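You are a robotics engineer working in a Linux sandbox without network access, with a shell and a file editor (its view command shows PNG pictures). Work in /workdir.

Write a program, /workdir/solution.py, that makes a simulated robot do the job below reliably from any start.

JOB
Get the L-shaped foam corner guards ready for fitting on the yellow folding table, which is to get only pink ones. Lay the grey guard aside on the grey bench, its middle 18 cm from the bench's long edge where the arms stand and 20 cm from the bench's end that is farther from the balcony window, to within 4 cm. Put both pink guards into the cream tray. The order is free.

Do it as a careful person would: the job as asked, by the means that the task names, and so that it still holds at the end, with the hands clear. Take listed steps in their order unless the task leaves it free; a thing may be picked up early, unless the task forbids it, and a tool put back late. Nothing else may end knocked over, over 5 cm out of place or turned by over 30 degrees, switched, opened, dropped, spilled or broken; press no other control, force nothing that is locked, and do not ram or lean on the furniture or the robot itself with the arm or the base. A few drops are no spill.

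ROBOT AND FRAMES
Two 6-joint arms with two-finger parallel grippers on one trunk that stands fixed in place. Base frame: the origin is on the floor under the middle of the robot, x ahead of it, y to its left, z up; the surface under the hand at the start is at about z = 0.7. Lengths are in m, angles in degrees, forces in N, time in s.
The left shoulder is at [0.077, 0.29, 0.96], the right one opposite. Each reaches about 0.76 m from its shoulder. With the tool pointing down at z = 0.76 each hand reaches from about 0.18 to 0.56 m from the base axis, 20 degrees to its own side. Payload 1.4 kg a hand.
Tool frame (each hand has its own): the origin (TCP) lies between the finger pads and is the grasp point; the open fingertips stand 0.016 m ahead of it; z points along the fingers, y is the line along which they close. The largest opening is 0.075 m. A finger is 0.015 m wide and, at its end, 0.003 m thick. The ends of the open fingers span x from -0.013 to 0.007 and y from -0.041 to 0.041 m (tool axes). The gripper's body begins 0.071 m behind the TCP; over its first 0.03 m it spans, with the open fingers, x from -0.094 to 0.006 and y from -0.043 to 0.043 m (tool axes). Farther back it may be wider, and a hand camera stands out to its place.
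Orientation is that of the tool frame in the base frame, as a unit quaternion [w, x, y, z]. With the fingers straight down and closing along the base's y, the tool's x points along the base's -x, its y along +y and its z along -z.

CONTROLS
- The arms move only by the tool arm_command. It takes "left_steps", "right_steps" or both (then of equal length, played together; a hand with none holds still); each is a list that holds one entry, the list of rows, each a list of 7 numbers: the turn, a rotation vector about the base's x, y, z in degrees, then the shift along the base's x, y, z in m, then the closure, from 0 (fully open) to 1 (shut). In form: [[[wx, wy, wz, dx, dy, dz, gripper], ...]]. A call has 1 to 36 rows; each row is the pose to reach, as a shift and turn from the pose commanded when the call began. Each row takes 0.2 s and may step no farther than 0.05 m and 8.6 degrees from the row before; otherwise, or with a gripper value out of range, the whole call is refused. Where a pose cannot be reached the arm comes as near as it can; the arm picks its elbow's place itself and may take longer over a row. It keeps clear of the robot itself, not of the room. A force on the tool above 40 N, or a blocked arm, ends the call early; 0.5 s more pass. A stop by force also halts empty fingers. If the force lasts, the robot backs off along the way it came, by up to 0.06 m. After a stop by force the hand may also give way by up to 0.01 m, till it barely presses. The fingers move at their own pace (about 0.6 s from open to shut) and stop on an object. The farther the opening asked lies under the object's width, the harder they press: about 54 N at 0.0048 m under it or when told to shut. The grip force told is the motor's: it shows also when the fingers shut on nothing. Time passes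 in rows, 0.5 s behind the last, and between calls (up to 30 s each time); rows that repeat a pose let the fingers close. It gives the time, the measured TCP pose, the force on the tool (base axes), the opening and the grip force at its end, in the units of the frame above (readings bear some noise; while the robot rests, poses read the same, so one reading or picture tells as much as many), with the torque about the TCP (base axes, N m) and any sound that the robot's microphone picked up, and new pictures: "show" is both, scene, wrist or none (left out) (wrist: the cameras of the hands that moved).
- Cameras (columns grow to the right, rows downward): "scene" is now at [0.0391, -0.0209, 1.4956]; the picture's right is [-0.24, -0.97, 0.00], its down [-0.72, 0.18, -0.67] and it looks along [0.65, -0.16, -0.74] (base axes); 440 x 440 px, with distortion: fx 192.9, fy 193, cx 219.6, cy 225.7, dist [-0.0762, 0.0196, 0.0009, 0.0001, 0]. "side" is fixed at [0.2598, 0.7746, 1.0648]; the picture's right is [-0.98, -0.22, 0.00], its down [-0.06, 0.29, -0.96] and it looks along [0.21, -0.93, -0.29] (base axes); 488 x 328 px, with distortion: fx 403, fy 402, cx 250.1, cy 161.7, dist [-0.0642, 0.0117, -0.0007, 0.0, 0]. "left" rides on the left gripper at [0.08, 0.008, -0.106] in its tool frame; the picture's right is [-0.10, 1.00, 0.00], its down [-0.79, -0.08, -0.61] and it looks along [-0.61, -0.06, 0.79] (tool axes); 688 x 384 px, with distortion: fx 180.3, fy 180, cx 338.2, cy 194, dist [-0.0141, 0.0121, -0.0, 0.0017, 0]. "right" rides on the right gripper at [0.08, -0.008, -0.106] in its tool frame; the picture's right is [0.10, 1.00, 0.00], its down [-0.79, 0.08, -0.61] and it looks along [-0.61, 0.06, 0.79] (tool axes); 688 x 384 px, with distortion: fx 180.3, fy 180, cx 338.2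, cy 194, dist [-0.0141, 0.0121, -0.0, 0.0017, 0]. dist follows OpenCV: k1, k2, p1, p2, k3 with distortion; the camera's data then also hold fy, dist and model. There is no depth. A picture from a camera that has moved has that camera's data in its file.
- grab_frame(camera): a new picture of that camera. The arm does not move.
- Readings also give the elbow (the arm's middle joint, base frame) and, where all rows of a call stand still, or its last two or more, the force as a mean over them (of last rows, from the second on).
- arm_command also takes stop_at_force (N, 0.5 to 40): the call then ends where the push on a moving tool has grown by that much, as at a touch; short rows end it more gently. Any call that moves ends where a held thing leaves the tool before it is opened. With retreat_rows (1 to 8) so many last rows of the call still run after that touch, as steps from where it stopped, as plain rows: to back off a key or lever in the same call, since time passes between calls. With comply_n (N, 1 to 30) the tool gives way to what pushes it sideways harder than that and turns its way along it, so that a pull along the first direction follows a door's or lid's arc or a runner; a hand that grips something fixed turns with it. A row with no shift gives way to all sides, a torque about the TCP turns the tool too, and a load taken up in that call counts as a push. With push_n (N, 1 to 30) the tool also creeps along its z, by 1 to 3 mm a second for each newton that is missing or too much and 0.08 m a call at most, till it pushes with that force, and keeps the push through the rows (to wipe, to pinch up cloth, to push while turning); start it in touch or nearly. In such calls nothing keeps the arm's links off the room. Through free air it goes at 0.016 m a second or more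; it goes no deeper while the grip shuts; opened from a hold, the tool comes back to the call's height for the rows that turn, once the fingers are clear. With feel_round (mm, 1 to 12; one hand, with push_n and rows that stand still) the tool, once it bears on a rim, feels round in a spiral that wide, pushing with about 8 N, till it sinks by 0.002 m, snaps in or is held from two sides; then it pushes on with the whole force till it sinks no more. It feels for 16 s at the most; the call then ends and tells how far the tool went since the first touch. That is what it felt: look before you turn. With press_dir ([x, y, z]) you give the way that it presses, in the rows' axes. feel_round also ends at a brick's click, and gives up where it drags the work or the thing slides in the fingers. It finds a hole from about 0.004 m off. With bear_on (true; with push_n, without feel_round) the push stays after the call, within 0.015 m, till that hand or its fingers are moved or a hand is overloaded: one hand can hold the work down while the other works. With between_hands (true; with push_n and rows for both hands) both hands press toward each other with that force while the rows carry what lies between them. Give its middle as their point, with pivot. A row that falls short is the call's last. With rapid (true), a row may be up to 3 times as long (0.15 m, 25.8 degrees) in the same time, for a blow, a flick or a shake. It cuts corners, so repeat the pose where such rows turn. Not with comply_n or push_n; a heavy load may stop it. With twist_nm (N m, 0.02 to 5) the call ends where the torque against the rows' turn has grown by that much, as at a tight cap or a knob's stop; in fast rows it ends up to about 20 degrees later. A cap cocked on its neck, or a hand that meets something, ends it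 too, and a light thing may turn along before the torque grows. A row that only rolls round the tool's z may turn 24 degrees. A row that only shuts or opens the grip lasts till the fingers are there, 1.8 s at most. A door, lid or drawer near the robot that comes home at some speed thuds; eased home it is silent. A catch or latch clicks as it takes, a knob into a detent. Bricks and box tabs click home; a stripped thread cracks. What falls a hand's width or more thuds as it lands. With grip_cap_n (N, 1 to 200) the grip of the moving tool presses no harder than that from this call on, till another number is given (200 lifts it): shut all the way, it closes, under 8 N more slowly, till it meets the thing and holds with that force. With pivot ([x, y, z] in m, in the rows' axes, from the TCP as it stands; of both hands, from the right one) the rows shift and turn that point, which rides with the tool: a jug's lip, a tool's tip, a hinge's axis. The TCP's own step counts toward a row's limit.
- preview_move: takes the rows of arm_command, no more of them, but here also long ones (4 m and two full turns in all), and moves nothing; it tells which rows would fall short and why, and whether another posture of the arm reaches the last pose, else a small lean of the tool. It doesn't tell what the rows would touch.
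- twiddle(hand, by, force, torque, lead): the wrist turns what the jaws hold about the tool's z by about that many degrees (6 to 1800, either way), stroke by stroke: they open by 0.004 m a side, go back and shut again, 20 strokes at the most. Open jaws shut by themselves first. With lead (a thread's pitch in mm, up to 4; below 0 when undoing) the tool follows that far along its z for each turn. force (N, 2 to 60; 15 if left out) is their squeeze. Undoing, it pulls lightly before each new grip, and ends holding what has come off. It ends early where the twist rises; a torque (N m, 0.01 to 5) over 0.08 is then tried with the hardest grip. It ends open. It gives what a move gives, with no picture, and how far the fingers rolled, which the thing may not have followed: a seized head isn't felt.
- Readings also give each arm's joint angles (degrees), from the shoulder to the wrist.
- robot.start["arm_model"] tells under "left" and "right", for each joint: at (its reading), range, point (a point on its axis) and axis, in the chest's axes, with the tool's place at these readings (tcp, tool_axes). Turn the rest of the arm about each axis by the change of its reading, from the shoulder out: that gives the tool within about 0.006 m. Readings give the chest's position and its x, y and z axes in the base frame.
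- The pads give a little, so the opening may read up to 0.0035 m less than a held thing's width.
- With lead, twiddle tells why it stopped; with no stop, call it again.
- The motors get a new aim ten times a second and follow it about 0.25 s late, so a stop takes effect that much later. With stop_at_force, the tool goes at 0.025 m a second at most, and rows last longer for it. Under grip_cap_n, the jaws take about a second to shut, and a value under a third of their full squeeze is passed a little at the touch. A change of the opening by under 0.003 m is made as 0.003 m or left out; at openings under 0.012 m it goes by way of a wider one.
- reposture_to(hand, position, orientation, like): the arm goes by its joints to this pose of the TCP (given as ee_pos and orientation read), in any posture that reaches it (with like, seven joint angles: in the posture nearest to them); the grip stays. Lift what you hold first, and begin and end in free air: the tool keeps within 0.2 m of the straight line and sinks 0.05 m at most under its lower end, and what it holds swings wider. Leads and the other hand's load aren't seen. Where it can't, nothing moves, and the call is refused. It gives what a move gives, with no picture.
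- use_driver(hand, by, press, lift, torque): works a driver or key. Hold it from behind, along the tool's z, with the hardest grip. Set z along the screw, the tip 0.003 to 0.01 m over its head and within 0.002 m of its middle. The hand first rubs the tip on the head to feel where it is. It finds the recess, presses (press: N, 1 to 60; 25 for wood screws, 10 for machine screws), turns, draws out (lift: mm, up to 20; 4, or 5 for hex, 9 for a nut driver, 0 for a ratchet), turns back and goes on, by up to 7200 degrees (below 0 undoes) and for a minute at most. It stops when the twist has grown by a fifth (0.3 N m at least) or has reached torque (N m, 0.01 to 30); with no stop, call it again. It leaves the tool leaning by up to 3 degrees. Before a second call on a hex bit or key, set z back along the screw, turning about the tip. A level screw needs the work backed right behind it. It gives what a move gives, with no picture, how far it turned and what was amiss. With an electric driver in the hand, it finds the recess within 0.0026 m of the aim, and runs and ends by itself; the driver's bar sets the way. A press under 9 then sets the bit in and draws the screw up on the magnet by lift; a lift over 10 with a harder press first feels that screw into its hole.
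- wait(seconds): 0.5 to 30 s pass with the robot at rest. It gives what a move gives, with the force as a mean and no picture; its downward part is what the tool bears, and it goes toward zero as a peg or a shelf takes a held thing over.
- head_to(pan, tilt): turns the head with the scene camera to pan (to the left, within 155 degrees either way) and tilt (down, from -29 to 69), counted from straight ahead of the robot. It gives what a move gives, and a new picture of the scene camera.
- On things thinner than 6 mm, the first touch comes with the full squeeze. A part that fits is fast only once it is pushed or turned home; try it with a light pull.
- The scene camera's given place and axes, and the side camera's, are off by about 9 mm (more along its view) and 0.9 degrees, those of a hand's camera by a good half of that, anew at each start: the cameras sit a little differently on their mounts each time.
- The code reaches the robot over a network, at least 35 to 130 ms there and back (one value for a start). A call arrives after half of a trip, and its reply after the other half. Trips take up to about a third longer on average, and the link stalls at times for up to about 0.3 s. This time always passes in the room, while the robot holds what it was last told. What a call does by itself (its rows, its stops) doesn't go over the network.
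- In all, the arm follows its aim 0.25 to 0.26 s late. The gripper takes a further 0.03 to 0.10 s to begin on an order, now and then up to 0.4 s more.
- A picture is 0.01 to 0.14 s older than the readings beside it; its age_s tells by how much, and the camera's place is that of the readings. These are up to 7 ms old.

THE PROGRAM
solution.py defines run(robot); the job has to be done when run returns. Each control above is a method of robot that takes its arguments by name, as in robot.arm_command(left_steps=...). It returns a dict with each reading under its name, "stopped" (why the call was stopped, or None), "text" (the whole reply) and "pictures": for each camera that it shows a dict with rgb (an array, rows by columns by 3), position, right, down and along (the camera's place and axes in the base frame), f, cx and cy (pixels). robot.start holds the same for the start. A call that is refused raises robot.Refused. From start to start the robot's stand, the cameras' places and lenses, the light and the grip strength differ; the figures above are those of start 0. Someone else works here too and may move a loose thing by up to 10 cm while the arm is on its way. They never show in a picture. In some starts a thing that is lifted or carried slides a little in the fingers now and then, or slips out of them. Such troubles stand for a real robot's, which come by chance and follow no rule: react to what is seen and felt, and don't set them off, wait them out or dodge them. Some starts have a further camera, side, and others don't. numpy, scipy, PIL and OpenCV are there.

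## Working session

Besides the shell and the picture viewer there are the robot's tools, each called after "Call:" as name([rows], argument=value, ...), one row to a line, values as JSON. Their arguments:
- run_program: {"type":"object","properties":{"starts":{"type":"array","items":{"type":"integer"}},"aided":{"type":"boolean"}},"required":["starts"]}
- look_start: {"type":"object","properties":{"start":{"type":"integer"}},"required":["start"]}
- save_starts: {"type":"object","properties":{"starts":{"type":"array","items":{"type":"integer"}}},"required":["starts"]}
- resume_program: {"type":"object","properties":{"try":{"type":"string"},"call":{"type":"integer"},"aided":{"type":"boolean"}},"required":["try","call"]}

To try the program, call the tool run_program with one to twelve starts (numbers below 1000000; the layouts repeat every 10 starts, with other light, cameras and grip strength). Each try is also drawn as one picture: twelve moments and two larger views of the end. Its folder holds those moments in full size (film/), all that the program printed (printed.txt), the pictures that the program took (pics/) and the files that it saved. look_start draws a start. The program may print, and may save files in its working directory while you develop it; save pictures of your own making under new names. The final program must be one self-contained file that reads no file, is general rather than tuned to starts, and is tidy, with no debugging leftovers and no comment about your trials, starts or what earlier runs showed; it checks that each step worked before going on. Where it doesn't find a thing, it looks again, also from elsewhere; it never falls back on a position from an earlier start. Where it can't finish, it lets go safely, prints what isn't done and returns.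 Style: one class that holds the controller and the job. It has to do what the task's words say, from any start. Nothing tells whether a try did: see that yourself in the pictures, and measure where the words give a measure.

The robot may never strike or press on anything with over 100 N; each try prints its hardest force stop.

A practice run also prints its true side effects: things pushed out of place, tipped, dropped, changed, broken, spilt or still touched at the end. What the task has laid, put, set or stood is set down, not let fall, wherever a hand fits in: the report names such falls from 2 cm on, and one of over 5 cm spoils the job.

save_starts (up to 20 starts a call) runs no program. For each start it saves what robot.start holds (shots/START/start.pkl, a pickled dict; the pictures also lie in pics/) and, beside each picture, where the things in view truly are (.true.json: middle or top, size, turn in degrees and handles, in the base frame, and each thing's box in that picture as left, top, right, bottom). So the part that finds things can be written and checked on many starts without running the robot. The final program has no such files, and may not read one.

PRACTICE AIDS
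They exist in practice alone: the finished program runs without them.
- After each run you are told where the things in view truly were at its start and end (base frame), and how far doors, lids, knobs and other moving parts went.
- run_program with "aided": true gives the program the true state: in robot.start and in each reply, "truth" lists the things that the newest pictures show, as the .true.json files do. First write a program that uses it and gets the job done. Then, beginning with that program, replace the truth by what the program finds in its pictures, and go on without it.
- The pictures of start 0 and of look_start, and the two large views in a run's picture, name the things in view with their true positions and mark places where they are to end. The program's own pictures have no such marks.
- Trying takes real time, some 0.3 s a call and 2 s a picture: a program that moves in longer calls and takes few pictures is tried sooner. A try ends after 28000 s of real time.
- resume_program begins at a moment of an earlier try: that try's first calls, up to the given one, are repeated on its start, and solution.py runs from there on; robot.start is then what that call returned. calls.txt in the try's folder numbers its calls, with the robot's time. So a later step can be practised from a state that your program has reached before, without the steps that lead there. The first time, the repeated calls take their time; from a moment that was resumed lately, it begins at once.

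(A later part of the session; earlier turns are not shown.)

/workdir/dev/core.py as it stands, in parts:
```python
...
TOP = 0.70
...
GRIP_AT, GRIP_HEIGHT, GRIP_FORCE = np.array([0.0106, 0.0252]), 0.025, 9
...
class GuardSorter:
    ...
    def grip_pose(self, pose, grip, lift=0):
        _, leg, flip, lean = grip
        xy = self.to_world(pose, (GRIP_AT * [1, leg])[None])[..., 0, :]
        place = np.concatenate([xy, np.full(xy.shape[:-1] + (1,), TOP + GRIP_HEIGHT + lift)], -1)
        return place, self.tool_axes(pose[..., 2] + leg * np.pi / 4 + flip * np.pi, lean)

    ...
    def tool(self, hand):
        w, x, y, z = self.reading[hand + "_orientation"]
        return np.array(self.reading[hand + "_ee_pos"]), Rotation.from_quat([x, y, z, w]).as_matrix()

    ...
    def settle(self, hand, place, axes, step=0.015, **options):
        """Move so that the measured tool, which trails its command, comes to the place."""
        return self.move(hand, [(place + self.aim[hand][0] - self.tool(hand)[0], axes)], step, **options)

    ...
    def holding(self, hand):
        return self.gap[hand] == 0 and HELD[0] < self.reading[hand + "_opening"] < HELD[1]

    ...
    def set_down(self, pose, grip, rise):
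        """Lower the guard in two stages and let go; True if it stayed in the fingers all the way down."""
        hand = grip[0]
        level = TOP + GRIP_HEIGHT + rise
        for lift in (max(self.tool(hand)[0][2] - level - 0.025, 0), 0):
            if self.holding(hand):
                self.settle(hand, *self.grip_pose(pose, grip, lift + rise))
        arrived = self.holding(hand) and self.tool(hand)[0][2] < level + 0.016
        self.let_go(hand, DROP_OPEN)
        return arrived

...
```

Call:
run_program(starts=[2000,3101,4202,5303,6404,7505,8606,9707,10808,11909,523,734], aided=false)

```text
start 2000: the program ran to its end; ended at 142 s after 60 calls; force stops 0; side effects: none; picture: runs/023_start2000/film.png
truly, at the start (base frame, m): spare corner guard middle [0.512, -0.08, 0.719], turned -90.0 degrees; grey bench top [0.465, 0.105, 0.7], turned -90.0 degrees; corner guard middle [0.492, 0.12, 0.717], turned -90.0 degrees; guard tray middle [0.49, -0.08, 0.717], turned -90.0 degrees; corner guard middle [0.512, 0.28, 0.717], turned -90.0 degrees
truly, at the end (base frame, m): spare corner guard middle [0.503, -0.293, 0.717], turned -93.0 degrees; grey bench top [0.465, 0.105, 0.7], turned -90.0 degrees; corner guard middle [0.457, -0.037, 0.719], turned -46.0 degrees; guard tray middle [0.49, -0.08, 0.717], turned -90.0 degrees; corner guard middle [0.466, -0.129, 0.719], turned -42.0 degrees
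truly, parts that move: inner table legs turns from 0 (shut) to 60 (open) degrees: -0 at the start, -0 to -0 on the way, -0 at the end
Done: the grey guard lies aside and both pink guards are in the tray.

start 3101: the program ran to its end; ended at 146 s after 60 calls; force stops 0; side effects: none; picture: runs/023_start3101/film.png
truly, at the start (base frame, m): spare corner guard middle [0.562, -0.08, 0.719], turned -90.0 degrees; grey bench top [0.515, 0.105, 0.7], turned -90.0 degrees; corner guard middle [0.542, 0.12, 0.717], turned -90.0 degrees; guard tray middle [0.54, -0.08, 0.717], turned -90.0 degrees; corner guard middle [0.562, 0.28, 0.717], turned -90.0 degrees
truly, at the end (base frame, m): spare corner guard middle [0.551, -0.292, 0.717], turned -87.0 degrees; grey bench top [0.515, 0.105, 0.7], turned -90.0 degrees; corner guard middle [0.498, -0.041, 0.719], turned -132.0 degrees; guard tray middle [0.54, -0.08, 0.717], turned -90.0 degrees; corner guard middle [0.564, -0.103, 0.719], turned -91.0 degrees
Done: the grey guard lies aside and both pink guards are in the tray.

start 4202: the program ran to its end; ended at 145 s after 60 calls; force stops 0; side effects: none; picture: runs/023_start4202/film.png
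truly, at the start (base frame, m): spare corner guard middle [0.512, -0.13, 0.719], turned -90.0 degrees; grey bench top [0.465, 0.055, 0.7], turned -90.0 degrees; corner guard middle [0.492, 0.07, 0.717], turned -90.0 degrees; guard tray middle [0.49, -0.13, 0.717], turned -90.0 degrees; corner guard middle [0.512, 0.23, 0.717], turned -90.0 degrees
truly, at the end (base frame, m): spare corner guard middle [0.501, -0.355, 0.717], turned -84.0 degrees; grey bench top [0.465, 0.055, 0.7], turned -90.0 degrees; corner guard middle [0.459, -0.082, 0.719], turned -139.0 degrees; guard tray middle [0.49, -0.13, 0.717], turned -90.0 degrees; corner guard middle [0.514, -0.152, 0.719], turned -91.0 degrees
truly, parts that move: spray bottle trigger turns from 0 (shut) to 20 (open) degrees: -0 at the start, -0 to -0 on the way, -0 at the end; inner table legs turns from 0 (shut) to 60 (open) degrees: -0 at the start, -0 to -0 on the way, -0 at the end; outer table legs turns from 0 (shut) to 120 (open) degrees: -0 at the start, -0 to -0 on the way, -0 at the end
Done: the grey guard lies aside and both pink guards are in the tray.

start 5303: the program ran to its end; ended at 183 s after 79 calls; force stops 0; side effects: none; picture: runs/023_start5303/film.png
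truly, at the start (base frame, m): spare corner guard middle [0.512, -0.08, 0.719], turned -90.0 degrees; grey bench top [0.465, 0.105, 0.7], turned -90.0 degrees; corner guard middle [0.492, 0.12, 0.717], turned -90.0 degrees; guard tray middle [0.49, -0.08, 0.717], turned -90.0 degrees; corner guard middle [0.512, 0.28, 0.717], turned -90.0 degrees
truly, at the end (base frame, m): spare corner guard middle [0.501, -0.29, 0.717], turned -86.0 degrees; grey bench top [0.465, 0.105, 0.7], turned -90.0 degrees; corner guard middle [0.456, -0.04, 0.719], turned -45.0 degrees; guard tray middle [0.49, -0.08, 0.717], turned -90.0 degrees; corner guard middle [0.517, -0.116, 0.719], turned -134.0 degrees
Done: the grey guard lies aside and both pink guards are in the tray.

start 6404: the program ran to its end; ended at 146 s after 60 calls; force stops 0; side effects: none; picture: runs/023_start6404/film.png
truly, at the start (base frame, m): spare corner guard middle [0.562, -0.08, 0.719], turned -90.0 degrees; grey bench top [0.515, 0.105, 0.7], turned -90.0 degrees; corner guard middle [0.542, 0.12, 0.717], turned -90.0 degrees; guard tray middle [0.54, -0.08, 0.717], turned -90.0 degrees; corner guard middle [0.562, 0.28, 0.717], turned -90.0 degrees
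truly, at the end (base frame, m): spare corner guard middle [0.547, -0.3, 0.717], turned -87.0 degrees; grey bench top [0.515, 0.105, 0.7], turned -90.0 degrees; corner guard middle [0.497, -0.041, 0.719], turned -134.0 degrees; guard tray middle [0.539, -0.08, 0.717], turned -90.0 degrees; corner guard middle [0.564, -0.102, 0.719], turned -91.0 degrees
truly, parts that move: spray bottle trigger turns from 0 (shut) to 20 (open) degrees: -0 at the start, -0 to -0 on the way, -0 at the end
Done: the grey guard lies aside and both pink guards are in the tray.

start 7505: the program ran to its end; ended at 147 s after 61 calls; force stops 0; side effects: none; picture: runs/023_start7505/film.png
truly, at the start (base frame, m): spare corner guard middle [0.512, -0.13, 0.719], turned -90.0 degrees; grey bench top [0.465, 0.055, 0.7], turned -90.0 degrees; corner guard middle [0.492, 0.07, 0.717], turned -90.0 degrees; guard tray middle [0.49, -0.13, 0.717], turned -90.0 degrees; corner guard middle [0.512, 0.23, 0.717], turned -90.0 degrees
truly, at the end (base frame, m): spare corner guard middle [0.498, -0.334, 0.717], turned -83.0 degrees; grey bench top [0.465, 0.055, 0.7], turned -90.0 degrees; corner guard middle [0.457, -0.079, 0.719], turned -141.0 degrees; guard tray middle [0.49, -0.13, 0.717], turned -90.0 degrees; corner guard middle [0.518, -0.151, 0.719], turned -90.0 degrees
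truly, parts that move: inner table legs turns from 0 (shut) to 60 (open) degrees: -0 at the start, -0 to -0 on the way, -0 at the end
Done: the grey guard lies aside and both pink guards are in the tray.

start 8606: the program ran to its end; ended at 206 s after 87 calls; force stops 0; side effects: none; picture: runs/023_start8606/film.png
truly, at the start (base frame, m): spare corner guard middle [0.512, -0.08, 0.719], turned -90.0 degrees; grey bench top [0.465, 0.105, 0.7], turned -90.0 degrees; corner guard middle [0.492, 0.12, 0.717], turned -90.0 degrees; guard tray middle [0.49, -0.08, 0.717], turned -90.0 degrees; corner guard middle [0.512, 0.28, 0.717], turned -90.0 degrees
truly, at the end (base frame, m): spare corner guard middle [0.499, -0.296, 0.717], turned -87.0 degrees; grey bench top [0.465, 0.105, 0.7], turned -90.0 degrees; corner guard middle [0.454, -0.038, 0.719], turned -48.0 degrees; guard tray middle [0.487, -0.081, 0.717], turned -90.0 degrees; corner guard middle [0.46, -0.122, 0.719], turned -41.0 degrees
truly, parts that move: inner table legs turns from 0 (shut) to 60 (open) degrees: -0 at the start, -0 to -0 on the way, -0 at the end; outer table legs turns from 0 (shut) to 120 (open) degrees: -0 at the start, -0 to -0 on the way, -0 at the end
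Done: the grey guard lies aside and both pink guards are in the tray.

start 9707: the program ran to its end; ended at 146 s after 58 calls; force stops 0; side effects: none; picture: runs/023_start9707/film.png
truly, at the start (base frame, m): spare corner guard middle [0.562, -0.08, 0.719], turned -90.0 degrees; grey bench top [0.515, 0.105, 0.7], turned -90.0 degrees; corner guard middle [0.542, 0.12, 0.717], turned -90.0 degrees; guard tray middle [0.54, -0.08, 0.717], turned -90.0 degrees; corner guard middle [0.562, 0.28, 0.717], turned -90.0 degrees
truly, at the end (base frame, m): spare corner guard middle [0.55, -0.298, 0.717], turned -88.0 degrees; grey bench top [0.515, 0.105, 0.7], turned -90.0 degrees; corner guard middle [0.495, -0.043, 0.719], turned -132.0 degrees; guard tray middle [0.538, -0.081, 0.717], turned -90.0 degrees; corner guard middle [0.563, -0.101, 0.719], turned -90.0 degrees
Done: the grey guard lies aside and both pink guards are in the tray.

start 10808: the program ran to its end; ended at 143 s after 61 calls; force stops 0; side effects: none; picture: runs/023_start10808/film.png
truly, at the start (base frame, m): spare corner guard middle [0.512, -0.13, 0.719], turned -90.0 degrees; grey bench top [0.465, 0.055, 0.7], turned -90.0 degrees; corner guard middle [0.492, 0.07, 0.717], turned -90.0 degrees; guard tray middle [0.49, -0.13, 0.717], turned -90.0 degrees; corner guard middle [0.512, 0.23, 0.717], turned -90.0 degrees
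truly, at the end (base frame, m): spare corner guard middle [0.506, -0.343, 0.717], turned -88.0 degrees; grey bench top [0.465, 0.055, 0.7], turned -90.0 degrees; corner guard middle [0.457, -0.091, 0.719], turned -106.0 degrees; guard tray middle [0.489, -0.13, 0.717], turned -90.0 degrees; corner guard middle [0.522, -0.154, 0.719], turned -89.0 degrees
truly, parts that move: inner table legs turns from 0 (shut) to 60 (open) degrees: -0 at the start, -0 to -0 on the way, -0 at the end
Done: the grey guard lies aside and both pink guards are in the tray.

start 11909: the program ran to its end; ended at 159 s after 63 calls; force stops 0; side effects: none; picture: runs/023_start11909/film.png
truly, at the start (base frame, m): spare corner guard middle [0.512, -0.13, 0.719], turned -90.0 degrees; grey bench top [0.465, 0.055, 0.7], turned -90.0 degrees; corner guard middle [0.492, 0.07, 0.717], turned -90.0 degrees; guard tray middle [0.49, -0.13, 0.717], turned -90.0 degrees; corner guard middle [0.512, 0.23, 0.717], turned -90.0 degrees
truly, at the end (base frame, m): spare corner guard middle [0.492, -0.346, 0.717], turned -84.0 degrees; grey bench top [0.465, 0.055, 0.7], turned -90.0 degrees; corner guard middle [0.463, -0.08, 0.719], turned -139.0 degrees; guard tray middle [0.49, -0.13, 0.717], turned -90.0 degrees; corner guard middle [0.516, -0.158, 0.719], turned -89.0 degrees
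truly, parts that move: inner table legs turns from 0 (shut) to 60 (open) degrees: -0 at the start, -0 to -0 on the way, -0 at the end
Done: the grey guard lies aside and both pink guards are in the tray.

start 523: the program ran to its end; ended at 113 s after 46 calls; force stops 0; side effects: none; picture: runs/023_start523/film.png
truly, at the start (base frame, m): spare corner guard middle [0.512, -0.08, 0.719], turned -90.0 degrees; grey bench top [0.465, 0.105, 0.7], turned -90.0 degrees; corner guard middle [0.492, 0.12, 0.717], turned -90.0 degrees; guard tray middle [0.49, -0.08, 0.717], turned -90.0 degrees; corner guard middle [0.512, 0.28, 0.717], turned -90.0 degrees
truly, at the end (base frame, m): spare corner guard middle [0.492, -0.296, 0.717], turned -87.0 degrees; grey bench top [0.465, 0.105, 0.7], turned -90.0 degrees; corner guard middle [0.456, -0.039, 0.719], turned -47.0 degrees; guard tray middle [0.49, -0.08, 0.717], turned -90.0 degrees; corner guard middle [0.457, -0.116, 0.719], turned -144.0 degrees
Done: the grey guard lies aside and both pink guards are in the tray.

start 734: the program ran to its end; ended at 147 s after 60 calls; force stops 0; side effects: none; picture: runs/023_start734/film.png
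truly, at the start (base frame, m): spare corner guard middle [0.562, -0.08, 0.719], turned -90.0 degrees; grey bench top [0.515, 0.105, 0.7], turned -90.0 degrees; corner guard middle [0.542, 0.12, 0.717], turned -90.0 degrees; guard tray middle [0.54, -0.08, 0.717], turned -90.0 degrees; corner guard middle [0.562, 0.28, 0.717], turned -90.0 degrees
truly, at the end (base frame, m): spare corner guard middle [0.55, -0.293, 0.717], turned -87.0 degrees; grey bench top [0.515, 0.105, 0.7], turned -90.0 degrees; corner guard middle [0.498, -0.045, 0.719], turned -122.0 degrees; guard tray middle [0.539, -0.08, 0.717], turned -90.0 degrees; corner guard middle [0.559, -0.112, 0.719], turned -56.0 degrees
Done: the grey guard lies aside and both pink guards are in the tray.
```

```bash
cd /workdir && for s in 5303 8606 11909; do echo == $s; cat runs/023_start$s/printed.txt; ls runs/023_start$s/pics/*.png | xargs -n1 basename | tr '\n' ' '; echo; grep head_to runs/023_start$s/calls.txt | cut -d' ' -f1 | tr '\n' ' '; echo; done
python3 - <<'E'
from PIL import Image, ImageDraw
import glob
rows = []
for s in (5303, 8606, 11909):
    fs = sorted(glob.glob(f'runs/023_start{s}/pics/*_scene.png'))[1:]
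    row = []
    for f in fs:
        im = Image.open(f).convert('RGB'); w, h = im.size
        c = im.crop((int(w*.25), int(h*.42), int(w*.75), int(h*.68))).resize((400, 208), Image.LANCZOS)
        ImageDraw.Draw(c).text((4, 4), f'{s} {f.split("/")[-1][:3]}', fill='yellow'); row.append(c)
    rows += [row[:4], row[4:8]]
W = Image.new('RGB', (1600, 208 * len(rows)))
for j, r in enumerate(rows):
    for i, c in enumerate(r): W.paste(c, (400 * i, 208 * j))
W.save('/tmp/a.png')
E
```

```text
== 5303
Done: the grey guard lies aside and both pink guards are in the tray.
000_left.png 000_right.png 000_scene.png 000_side.png 004_scene.png 005_right.png 008_right.png 009_right.png 024_scene.png 025_left.png 028_left.png 029_left.png 036_left.png 044_scene.png 047_left.png 048_left.png 055_left.png 064_scene.png 067_right.png 068_right.png 086_scene.png 088_right.png 089_right.png 095_right.png 103_scene.png 
3 18 33 47 65 79 
== 8606
Done: the grey guard lies aside and both pink guards are in the tray.
000_left.png 000_right.png 000_scene.png 000_side.png 004_scene.png 005_right.png 008_right.png 009_right.png 024_scene.png 025_left.png 028_left.png 029_left.png 036_left.png 044_scene.png 047_right.png 048_right.png 055_right.png 063_scene.png 066_left.png 067_left.png 073_left.png 078_scene.png 080_left.png 082_left.png 095_scene.png 097_right.png 098_right.png 104_right.png 112_scene.png 
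3 18 33 47 59 73 87 
== 11909
Done: the grey guard lies aside and both pink guards are in the tray.
000_left.png 000_right.png 000_scene.png 000_side.png 004_scene.png 005_right.png 008_right.png 011_scene.png 014_right.png 015_right.png 029_scene.png 030_left.png 033_left.png 034_left.png 041_left.png 049_scene.png 052_left.png 053_left.png 067_scene.png 070_right.png 071_right.png 076_right.png 084_scene.png 
3 8 21 36 50 63 
```

View /tmp/a.png

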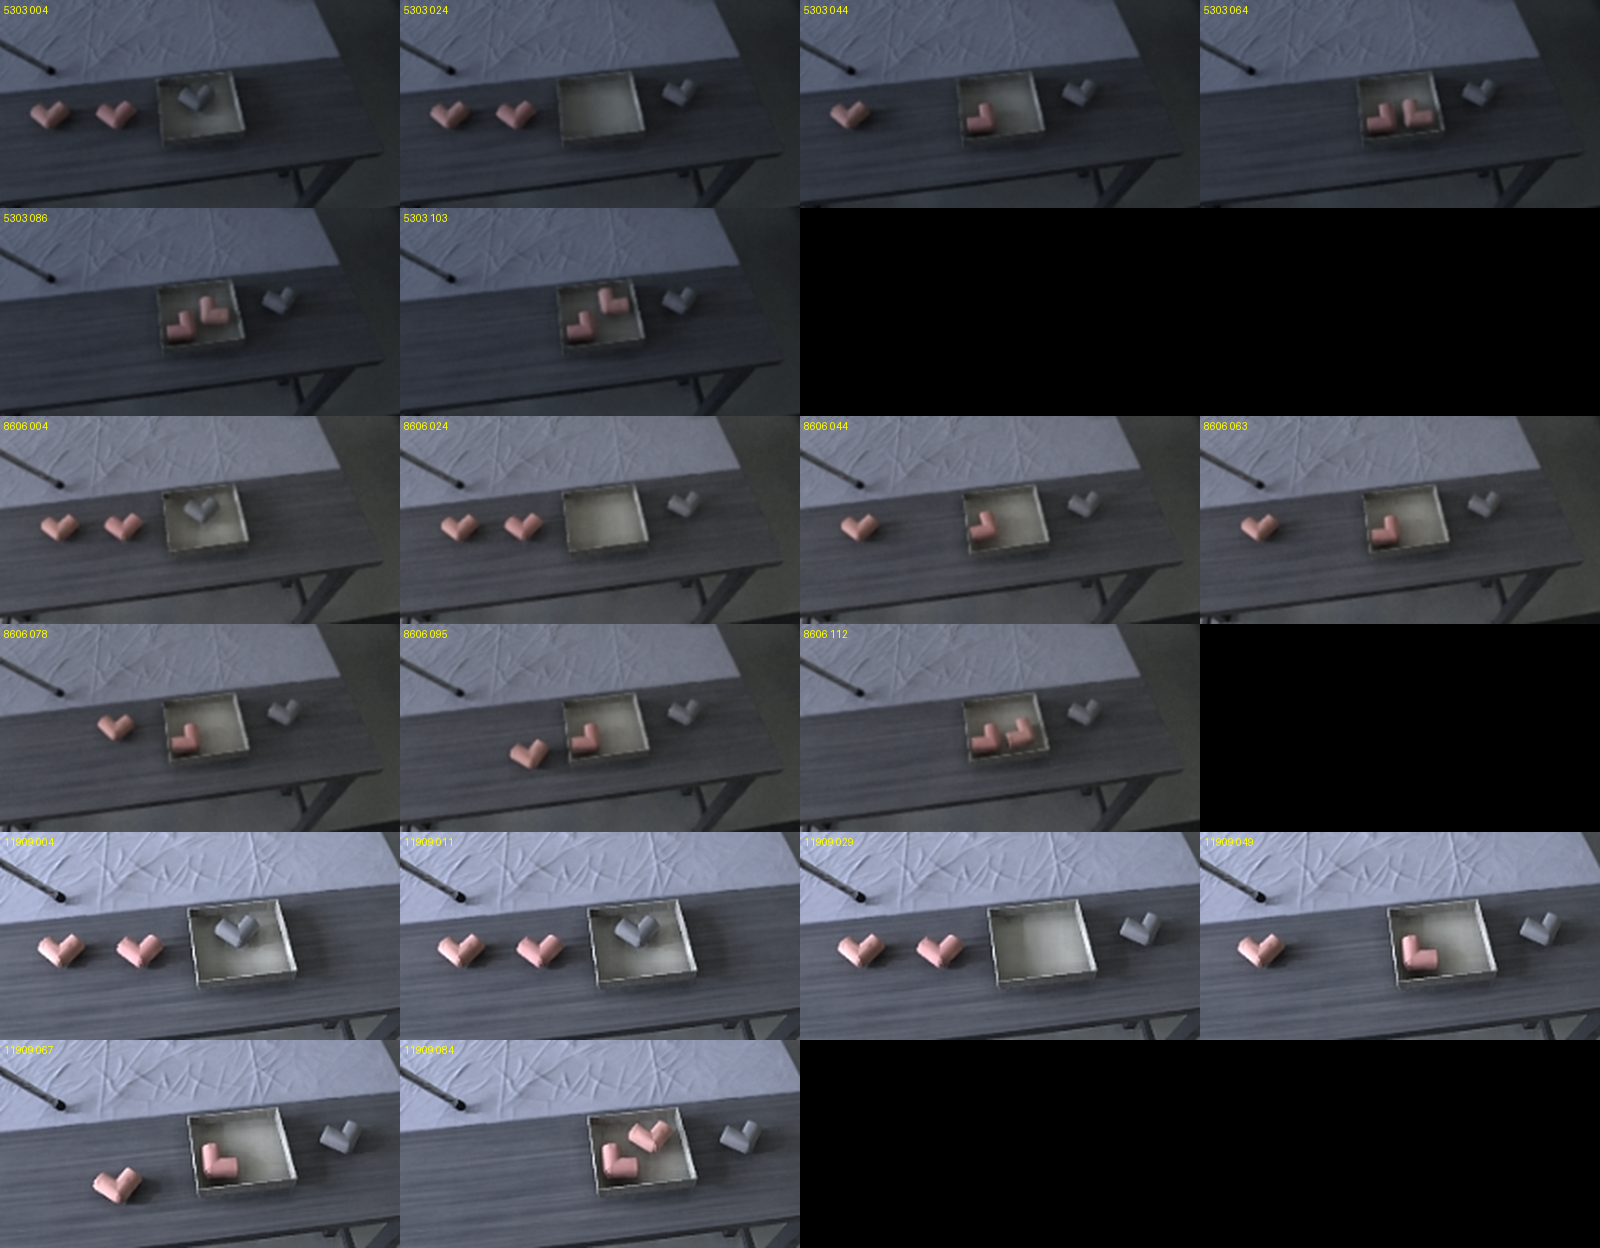

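```bash
cd /workdir && sed -n 38,47p runs/023_start5303/calls.txt | tr '\n' ';'; echo; sed -n 24,33p runs/023_start8606/calls.txt | tr '\n' ';'; echo; sed -n 48,59p runs/023_start8606/calls.txt | tr '\n' ';'; echo; python3 - <<'E'
from PIL import Image
W=Image.new('RGB',(688*2,384*2))
for i,f in enumerate(['5303/pics/055_left','8606/pics/036_left','8606/pics/073_left','8606/pics/048_right']):
    W.paste(Image.open(f'runs/023_start{f}.png').convert('RGB').resize((688,384)),((i%2)*688,(i//2)*384))
W.save('/tmp/a.png')
E
```

```text
38 91.0 s arm_command;39 95.2 s arm_command;40 96.6 s arm_command;41 100.8 s arm_command;42 103.8 s arm_command;43 105.0 s arm_command;44 106.3 s arm_command;45 107.9 s arm_command;46 113.3 s arm_command;47 114.3 s head_to;
24 57.8 s arm_command;25 61.7 s arm_command;26 63.5 s arm_command;27 65.8 s arm_command;28 68.8 s arm_command;29 70.2 s arm_command;30 71.6 s arm_command;31 73.1 s arm_command;32 77.1 s arm_command;33 78.2 s head_to;
48 118.7 s arm_command;49 119.8 s arm_command;50 122.0 s arm_command;51 123.9 s arm_command;52 124.8 s arm_command;53 128.2 s arm_command;54 130.1 s arm_command;55 132.1 s arm_command;56 134.5 s arm_command;57 136.0 s arm_command;58 139.0 s arm_command;59 140.1 s head_to;
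```

View /tmp/a.png

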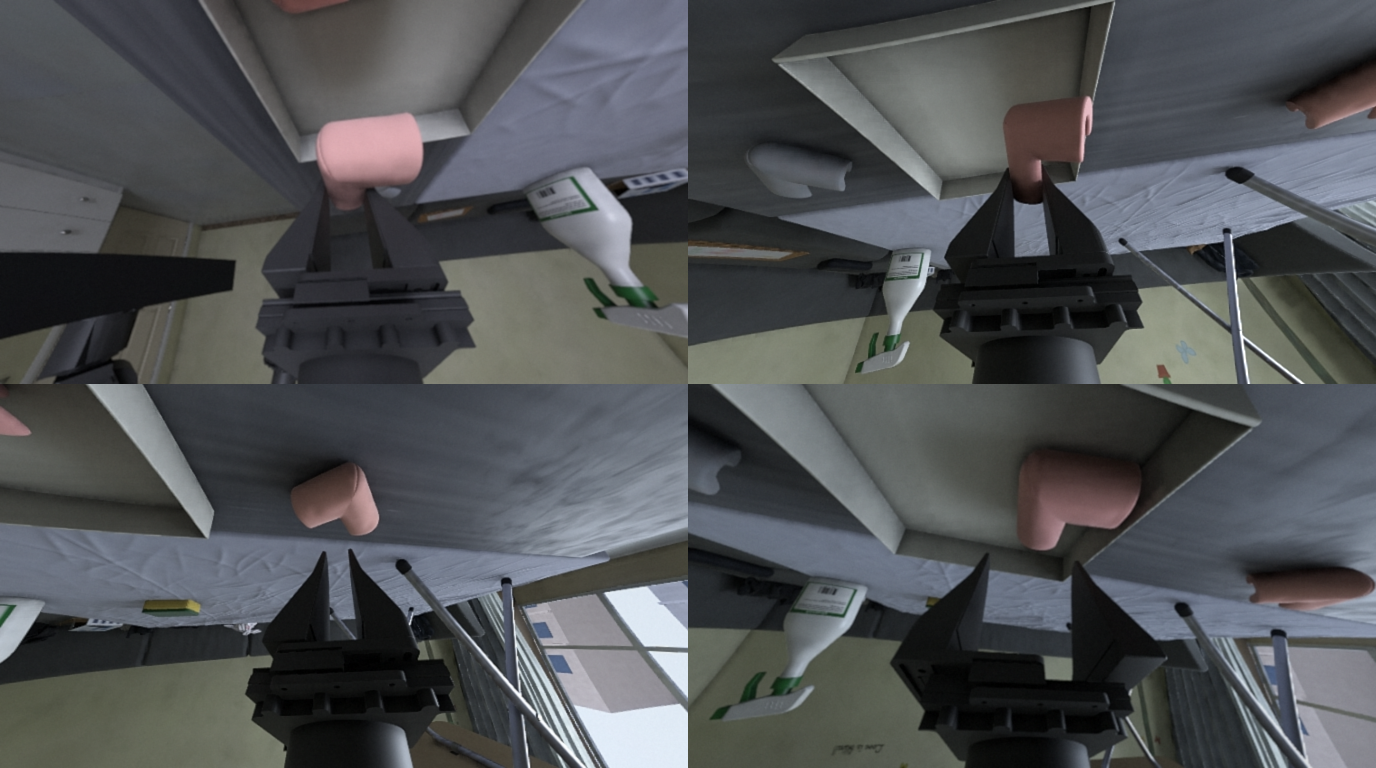

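```bash
cd /workdir && cp solution.py dev/final_v6.py && cat > solution.py <<'E'
def run(robot):
    for key in ("t", "left_ee_pos", "left_force", "left_opening", "left_grip_force", "stopped"):
        print(key, robot.start.get(key))
E
```

```text
(no output)
```

Call:
resume_program(try="023_start5303", call=43)

```text
start 5303: the program ran to its end; ended at 105 s after 0 calls; force stops 0; side effects: guard is still touched; picture: runs/024_start5303/film.png
truly, at the start (base frame, m): spare corner guard middle [0.512, -0.08, 0.719], turned -90.0 degrees; grey bench top [0.465, 0.105, 0.7], turned -90.0 degrees; corner guard middle [0.492, 0.12, 0.717], turned -90.0 degrees; guard tray middle [0.49, -0.08, 0.717], turned -90.0 degrees; corner guard middle [0.512, 0.28, 0.717], turned -90.0 degrees
truly, at the end (base frame, m): spare corner guard middle [0.501, -0.29, 0.717], turned -86.0 degrees; grey bench top [0.465, 0.105, 0.7], turned -90.0 degrees; corner guard middle [0.456, -0.04, 0.719], turned -45.0 degrees; guard tray middle [0.49, -0.08, 0.717], turned -90.0 degrees; corner guard middle [0.459, -0.117, 0.735], turned -136.0 degrees
t 105.0
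left_ee_pos [0.4459, -0.1397, 0.744]
left_force [-4.7, 4.2, 2.1]
left_opening 0.0266
left_grip_force 5.3
stopped None
```

Call:
resume_program(try="023_start8606", call=29)

```text
start 8606: the program ran to its end; ended at 70 s after 0 calls; force stops 0; side effects: guard is still touched; picture: runs/025_start8606/film.png
truly, at the start (base frame, m): spare corner guard middle [0.512, -0.08, 0.719], turned -90.0 degrees; grey bench top [0.465, 0.105, 0.7], turned -90.0 degrees; corner guard middle [0.492, 0.12, 0.717], turned -90.0 degrees; guard tray middle [0.49, -0.08, 0.717], turned -90.0 degrees; corner guard middle [0.512, 0.28, 0.717], turned -90.0 degrees
truly, at the end (base frame, m): spare corner guard middle [0.499, -0.296, 0.717], turned -87.0 degrees; grey bench top [0.465, 0.105, 0.7], turned -90.0 degrees; corner guard middle [0.47, -0.041, 0.731], turned -38.0 degrees; guard tray middle [0.489, -0.081, 0.717], turned -90.0 degrees; corner guard middle [0.512, 0.28, 0.717], turned -90.0 degrees
t 70.2
left_ee_pos [0.4841, -0.0728, 0.7534]
left_force [-1.5, 1.8, 4.8]
left_opening 0.0194
left_grip_force 6.3
stopped None
```

```bash
cd /workdir && cp dev/final_v6.py solution.py && md5sum solution.py
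```

```text
fa4d6c1c9341d23ce0109636f38623e4  solution.py
```

```bash
cd /workdir && python3 - <<'E'
s = open('dev/core.py').read()
a = s[s.index('        """Lower the guard in two stages'):s.index('        arrived = self.holding(hand)')]
b = '''        """Lower the guard in stages and let go; True if it stayed in the fingers all the way down.

        A guard that touches early turns in the fingers, which changes their opening; it is pushed no farther.
        """
        hand = grip[0]
        level = TOP + GRIP_HEIGHT + rise
        for lift in (max(self.tool(hand)[0][2] - level - 0.025, 0), 0, 0):
            if not self.holding(hand):
                break
            width = self.reading[hand + "_opening"]
            self.settle(hand, *self.grip_pose(pose, grip, lift + rise))
            touched = lift == 0 and abs(self.reading[hand + "_opening"] - width) > 0.003
            if touched or self.tool(hand)[0][2] < level + 0.004:
                break
'''
s = s.replace(a, b)
open('dev/core.py', 'w').write(s)
E
grep -n -A22 "def set_down" dev/core.py; cat dev/core.py dev/wrap.py > solution.py
```

```text
732:    def set_down(self, pose, grip, rise):
733-        """Lower the guard in stages and let go; True if it stayed in the fingers all the way down.
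734-
735-        A guard that touches early turns in the fingers, which changes their opening; it is pushed no farther.
736-        """
737-        hand = grip[0]
738-        level = TOP + GRIP_HEIGHT + rise
739-        for lift in (max(self.tool(hand)[0][2] - level - 0.025, 0), 0, 0):
740-            if not self.holding(hand):
741-                break
742-            width = self.reading[hand + "_opening"]
743-            self.settle(hand, *self.grip_pose(pose, grip, lift + rise))
744-            touched = lift == 0 and abs(self.reading[hand + "_opening"] - width) > 0.003
745-            if touched or self.tool(hand)[0][2] < level + 0.004:
746-                break
747-        arrived = self.holding(hand) and self.tool(hand)[0][2] < level + 0.016
748-        self.let_go(hand, DROP_OPEN)
749-        return arrived
750-
751-    def aim_into_tray(self, hand, spot, shift, others):
752-        """Where to lower a guard held over its spot in the tray, or None if the tray has to be found anew."""
753-        tray = self.sight_tray(hand, self.tray + shift, spot + shift, [other + shift for other in others])
754-        if tray is None:
```

Call:
run_program(starts=[153,163,173,183,150,156,151,152], aided=false)

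```text
start 153: the program ran to its end; ended at 111 s after 46 calls; force stops 0; side effects: none; picture: runs/026_start153/film.png
truly, at the start (base frame, m): spare corner guard middle [0.512, -0.08, 0.719], turned -90.0 degrees; grey bench top [0.465, 0.105, 0.7], turned -90.0 degrees; corner guard middle [0.492, 0.12, 0.717], turned -90.0 degrees; guard tray middle [0.49, -0.08, 0.717], turned -90.0 degrees; corner guard middle [0.512, 0.28, 0.717], turned -90.0 degrees
truly, at the end (base frame, m): spare corner guard middle [0.499, -0.3, 0.717], turned -83.0 degrees; grey bench top [0.465, 0.105, 0.7], turned -90.0 degrees; corner guard middle [0.446, -0.032, 0.719], turned -54.0 degrees; guard tray middle [0.49, -0.08, 0.717], turned -90.0 degrees; corner guard middle [0.457, -0.116, 0.719], turned -149.0 degrees
truly, parts that move: inner table legs turns from 0 (shut) to 60 (open) degrees: -0 at the start, -0 to -0 on the way, -0 at the end
Done: the grey guard lies aside and both pink guards are in the tray.

start 163: the program ran to its end; ended at 113 s after 47 calls; force stops 0; side effects: none; picture: runs/026_start163/film.png
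truly, at the start (base frame, m): spare corner guard middle [0.512, -0.08, 0.719], turned -90.0 degrees; grey bench top [0.465, 0.105, 0.7], turned -90.0 degrees; corner guard middle [0.492, 0.12, 0.717], turned -90.0 degrees; guard tray middle [0.49, -0.08, 0.717], turned -90.0 degrees; corner guard middle [0.512, 0.28, 0.717], turned -90.0 degrees
truly, at the end (base frame, m): spare corner guard middle [0.498, -0.294, 0.717], turned -89.0 degrees; grey bench top [0.465, 0.105, 0.7], turned -90.0 degrees; corner guard middle [0.45, -0.035, 0.719], turned -54.0 degrees; guard tray middle [0.49, -0.081, 0.717], turned -90.0 degrees; corner guard middle [0.463, -0.119, 0.719], turned -165.0 degrees
truly, parts that move: spray bottle trigger turns from 0 (shut) to 20 (open) degrees: -0 at the start, -0 to -0 on the way, -0 at the end; inner table legs turns from 0 (shut) to 60 (open) degrees: -0 at the start, -0 to -0 on the way, -0 at the end
Done: the grey guard lies aside and both pink guards are in the tray.

start 173: the program ran to its end; ended at 116 s after 48 calls; force stops 0; side effects: none; picture: runs/026_start173/film.png
truly, at the start (base frame, m): spare corner guard middle [0.512, -0.08, 0.719], turned -90.0 degrees; grey bench top [0.465, 0.105, 0.7], turned -90.0 degrees; corner guard middle [0.492, 0.12, 0.717], turned -90.0 degrees; guard tray middle [0.49, -0.08, 0.717], turned -90.0 degrees; corner guard middle [0.512, 0.28, 0.717], turned -90.0 degrees
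truly, at the end (base frame, m): spare corner guard middle [0.497, -0.29, 0.717], turned -86.0 degrees; grey bench top [0.465, 0.105, 0.7], turned -90.0 degrees; corner guard middle [0.45, -0.04, 0.719], turned -45.0 degrees; guard tray middle [0.49, -0.081, 0.717], turned -90.0 degrees; corner guard middle [0.456, -0.114, 0.719], turned -143.0 degrees
Done: the grey guard lies aside and both pink guards are in the tray.

start 183: the program ran to its end; ended at 152 s after 62 calls; force stops 0; side effects: none; picture: runs/026_start183/film.png
truly, at the start (base frame, m): spare corner guard middle [0.512, -0.08, 0.719], turned -90.0 degrees; grey bench top [0.465, 0.105, 0.7], turned -90.0 degrees; corner guard middle [0.492, 0.12, 0.717], turned -90.0 degrees; guard tray middle [0.49, -0.08, 0.717], turned -90.0 degrees; corner guard middle [0.512, 0.28, 0.717], turned -90.0 degrees
truly, at the end (base frame, m): spare corner guard middle [0.501, -0.293, 0.717], turned -84.0 degrees; grey bench top [0.465, 0.105, 0.7], turned -90.0 degrees; corner guard middle [0.449, -0.035, 0.719], turned -51.0 degrees; guard tray middle [0.489, -0.08, 0.717], turned -90.0 degrees; corner guard middle [0.461, -0.116, 0.719], turned -148.0 degrees
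truly, parts that move: inner table legs turns from 0 (shut) to 60 (open) degrees: -0 at the start, -0 to -0 on the way, -0 at the end; outer table legs turns from 0 (shut) to 120 (open) degrees: -0 at the start, -0 to -0 on the way, -0 at the end
Done: the grey guard lies aside and both pink guards are in the tray.

start 150: the program ran to its end; ended at 147 s after 60 calls; force stops 0; side effects: none; picture: runs/026_start150/film.png
truly, at the start (base frame, m): spare corner guard middle [0.512, -0.08, 0.719], turned -90.0 degrees; grey bench top [0.465, 0.105, 0.7], turned -90.0 degrees; corner guard middle [0.492, 0.12, 0.717], turned -90.0 degrees; guard tray middle [0.49, -0.08, 0.717], turned -90.0 degrees; corner guard middle [0.512, 0.28, 0.717], turned -90.0 degrees
truly, at the end (base frame, m): spare corner guard middle [0.505, -0.307, 0.717], turned -91.0 degrees; grey bench top [0.465, 0.105, 0.7], turned -90.0 degrees; corner guard middle [0.449, -0.033, 0.719], turned -44.0 degrees; guard tray middle [0.489, -0.08, 0.717], turned -90.0 degrees; corner guard middle [0.521, -0.11, 0.719], turned -90.0 degrees
truly, parts that move: spray bottle trigger turns from 0 (shut) to 20 (open) degrees: -0 at the start, -0 to -0 on the way, -0 at the end
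Done: the grey guard lies aside and both pink guards are in the tray.

start 156: the program ran to its end; ended at 139 s after 60 calls; force stops 0; side effects: none; picture: runs/026_start156/film.png
truly, at the start (base frame, m): spare corner guard middle [0.512, -0.08, 0.719], turned -90.0 degrees; grey bench top [0.465, 0.105, 0.7], turned -90.0 degrees; corner guard middle [0.492, 0.12, 0.717], turned -90.0 degrees; guard tray middle [0.49, -0.08, 0.717], turned -90.0 degrees; corner guard middle [0.512, 0.28, 0.717], turned -90.0 degrees
truly, at the end (base frame, m): spare corner guard middle [0.501, -0.296, 0.717], turned -87.0 degrees; grey bench top [0.465, 0.105, 0.7], turned -90.0 degrees; corner guard middle [0.452, -0.035, 0.719], turned -43.0 degrees; guard tray middle [0.49, -0.08, 0.717], turned -90.0 degrees; corner guard middle [0.516, -0.105, 0.719], turned -103.0 degrees
Done: the grey guard lies aside and both pink guards are in the tray.

start 151: the program ran to its end; ended at 146 s after 62 calls; force stops 0; side effects: none; picture: runs/026_start151/film.png
truly, at the start (base frame, m): spare corner guard middle [0.562, -0.08, 0.719], turned -90.0 degrees; grey bench top [0.515, 0.105, 0.7], turned -90.0 degrees; corner guard middle [0.542, 0.12, 0.717], turned -90.0 degrees; guard tray middle [0.54, -0.08, 0.717], turned -90.0 degrees; corner guard middle [0.562, 0.28, 0.717], turned -90.0 degrees
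truly, at the end (base frame, m): spare corner guard middle [0.547, -0.287, 0.717], turned -88.0 degrees; grey bench top [0.515, 0.105, 0.7], turned -90.0 degrees; corner guard middle [0.498, -0.041, 0.719], turned -131.0 degrees; guard tray middle [0.54, -0.08, 0.717], turned -90.0 degrees; corner guard middle [0.56, -0.114, 0.719], turned -46.0 degrees
Done: the grey guard lies aside and both pink guards are in the tray.

start 152: the program ran to its end; ended at 143 s after 59 calls; force stops 0; side effects: none; picture: runs/026_start152/film.png
truly, at the start (base frame, m): spare corner guard middle [0.512, -0.13, 0.719], turned -90.0 degrees; grey bench top [0.465, 0.055, 0.7], turned -90.0 degrees; corner guard middle [0.492, 0.07, 0.717], turned -90.0 degrees; guard tray middle [0.49, -0.13, 0.717], turned -90.0 degrees; corner guard middle [0.512, 0.23, 0.717], turned -90.0 degrees
truly, at the end (base frame, m): spare corner guard middle [0.497, -0.359, 0.717], turned -84.0 degrees; grey bench top [0.465, 0.055, 0.7], turned -90.0 degrees; corner guard middle [0.457, -0.093, 0.719], turned -104.0 degrees; guard tray middle [0.49, -0.13, 0.717], turned -90.0 degrees; corner guard middle [0.522, -0.159, 0.719], turned -89.0 degrees
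truly, parts that move: spray bottle trigger turns from 0 (shut) to 20 (open) degrees: -0 at the start, -0 to -0 on the way, -0 at the end; inner table legs turns from 0 (shut) to 60 (open) degrees: -0 at the start, -0 to -0 on the way, -0 at the end
Done: the grey guard lies aside and both pink guards are in the tray.
```

```bash
cd /workdir && python3 dev/t37.py 26 | head -7; grep -c "left the tool" runs/026_start*/debug.txt | grep -v ":0"; grep -e next_move -e "> transfer" -e TEXT -e "> line_up" -e "> pull" -e "None" -e "pick False" runs/026_start183/debug.txt | cut -c1-130; for s in 153 163 173 183; do grep -B10 "> sight_tray" runs/026_start$s/debug.txt | grep -e "> scan" | tail -n +10 | awk '{printf "%s ", $3} NR%9==0{print ""}'; grep -e set_down -e let_go runs/026_start$s/debug.txt | tail -3 | cut -c1-100; done
```

```text
pick z - aim pct [-5.7 -5.2 -4.1 -3.2 -1.2  1.6  2.7] 29
n [1. 1. 1. 1. 2. 2. 2.]
first-aim [-2.7 -1.6 -0.2  2.2  4.9 15.2 18. ]
last-aim [-3.1 -2.3 -0.6  0.9  2.8  4.2  5.1]
sink on open [-4.6 -2.9 -1.7 -0.2 -0.1  0.1  0.3]
fz [0.  0.4 1.4 1.8 2.4 3.  3. ]
xy creep [0.  0.  0.  0.  1.4 4.1 5.3]
      > next_move (grey, [0.5267 -0.0860 1.0], (right, 1, 0, 30), [0.5123 -0.3055 0.2])
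      > transfer slipped False
      > next_move (pink, [0.4879 0.1215 -1.3], (left, -1, 0, 25), [0.4464 -0.0394 44.8])
      > transfer slipped False
      > next_move (pink, [0.5096 0.2847 1.0], (left, -1, 0, 30), [0.4566 -0.1121 315.2])
      > sight_tray guess [0.4866 -0.0814 0.2] -> None
      > transfer slipped False
      > next_move (pink, [0.5178 0.2797 -1.4], (left, 1, 0, 30), [0.4575 -0.1164 299.9])
      > transfer slipped False
      > next_move None
(0.969, (0.537, (0.855, (0.764, (0.429, (0.443, (0.707, (0.380, (0.688, 
 41  101.3 set_down/transfer     left   [ 0.4821 -0.1139  0.7689] [0.5, 0.7, 1.4] 0.0245 5.1 
 42  102.9 set_down/transfer     left   [ 0.4824 -0.1146  0.726 ] [-2.2, 3.1, 2.0] 0.0245 5.7 
 43  104.3 set_gap/let_go        left   [ 0.483  -0.1147  0.7236] [-5.7, 6.6, 1.2] 0.0455 0.1 
(0.906, (0.752, (0.693, (0.721, (0.398, (0.356, (0.580, (0.402, (0.605, 
 42  103.3 set_down/transfer     left   [ 0.4854 -0.1184  0.7269] [-3.8, 4.8, 1.8] 0.0243 5.8 
 43  104.3 set_down/transfer     left   [ 0.4883 -0.1214  0.7265] [-5.7, 6.3, 2.2] 0.0243 6.1 
 44  105.7 set_gap/let_go        left   [ 0.4897 -0.1225  0.726 ] [-3.2, 4.0, 2.4] 0.0464 0.0 
(0.625, (0.526, (0.625, (0.339, (0.396, (0.297, (0.561, (0.421, (0.321, 
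 43  105.1 set_down/transfer     left   [ 0.443  -0.1363  0.731 ] [-0.3, -1.0, 0.1] 0.0231 6.4 
 44  106.1 set_down/transfer     left   [ 0.4446 -0.1377  0.7285] [-5.6, 3.8, 2.2] 0.0231 6.2 
 45  107.4 set_gap/let_go        left   [ 0.4447 -0.1376  0.7284] [-4.3, 3.4, 2.5] 0.0462 0.0 
(0.656, (0.697, (0.656, (0.448, (0.484, (0.226, (0.142, (0.069, (0.082, 
(0.875, (0.533, (0.826, (0.753, (0.454, (0.454, (0.700, (0.315, (0.453, 
 57  142.6 set_down/transfer     left   [ 0.483  -0.1138  0.7287] [-3.2, 3.8, 1.4] 0.0237 6.1 
 58  143.6 set_down/transfer     left   [ 0.4848 -0.1159  0.7274] [-1.3, 1.9, 1.6] 0.0237 5.6 
 59  144.9 set_gap/let_go        left   [ 0.4852 -0.1159  0.7273] [0.6, -0.2, 1.1] 0.0456 0.0 
```

```bash
cd /workdir && cp dev/core.py solution.py && cp dev/core.py dev/final_v7.py && python3 -B -c "import solution; print('ok')" && grep -c -i -e trial -e truth -e "open(" -e debug solution.py; md5sum solution.py
```

```text
ok
0
98f7f06dc7f372ee5f38239c16f998c3  solution.py
```

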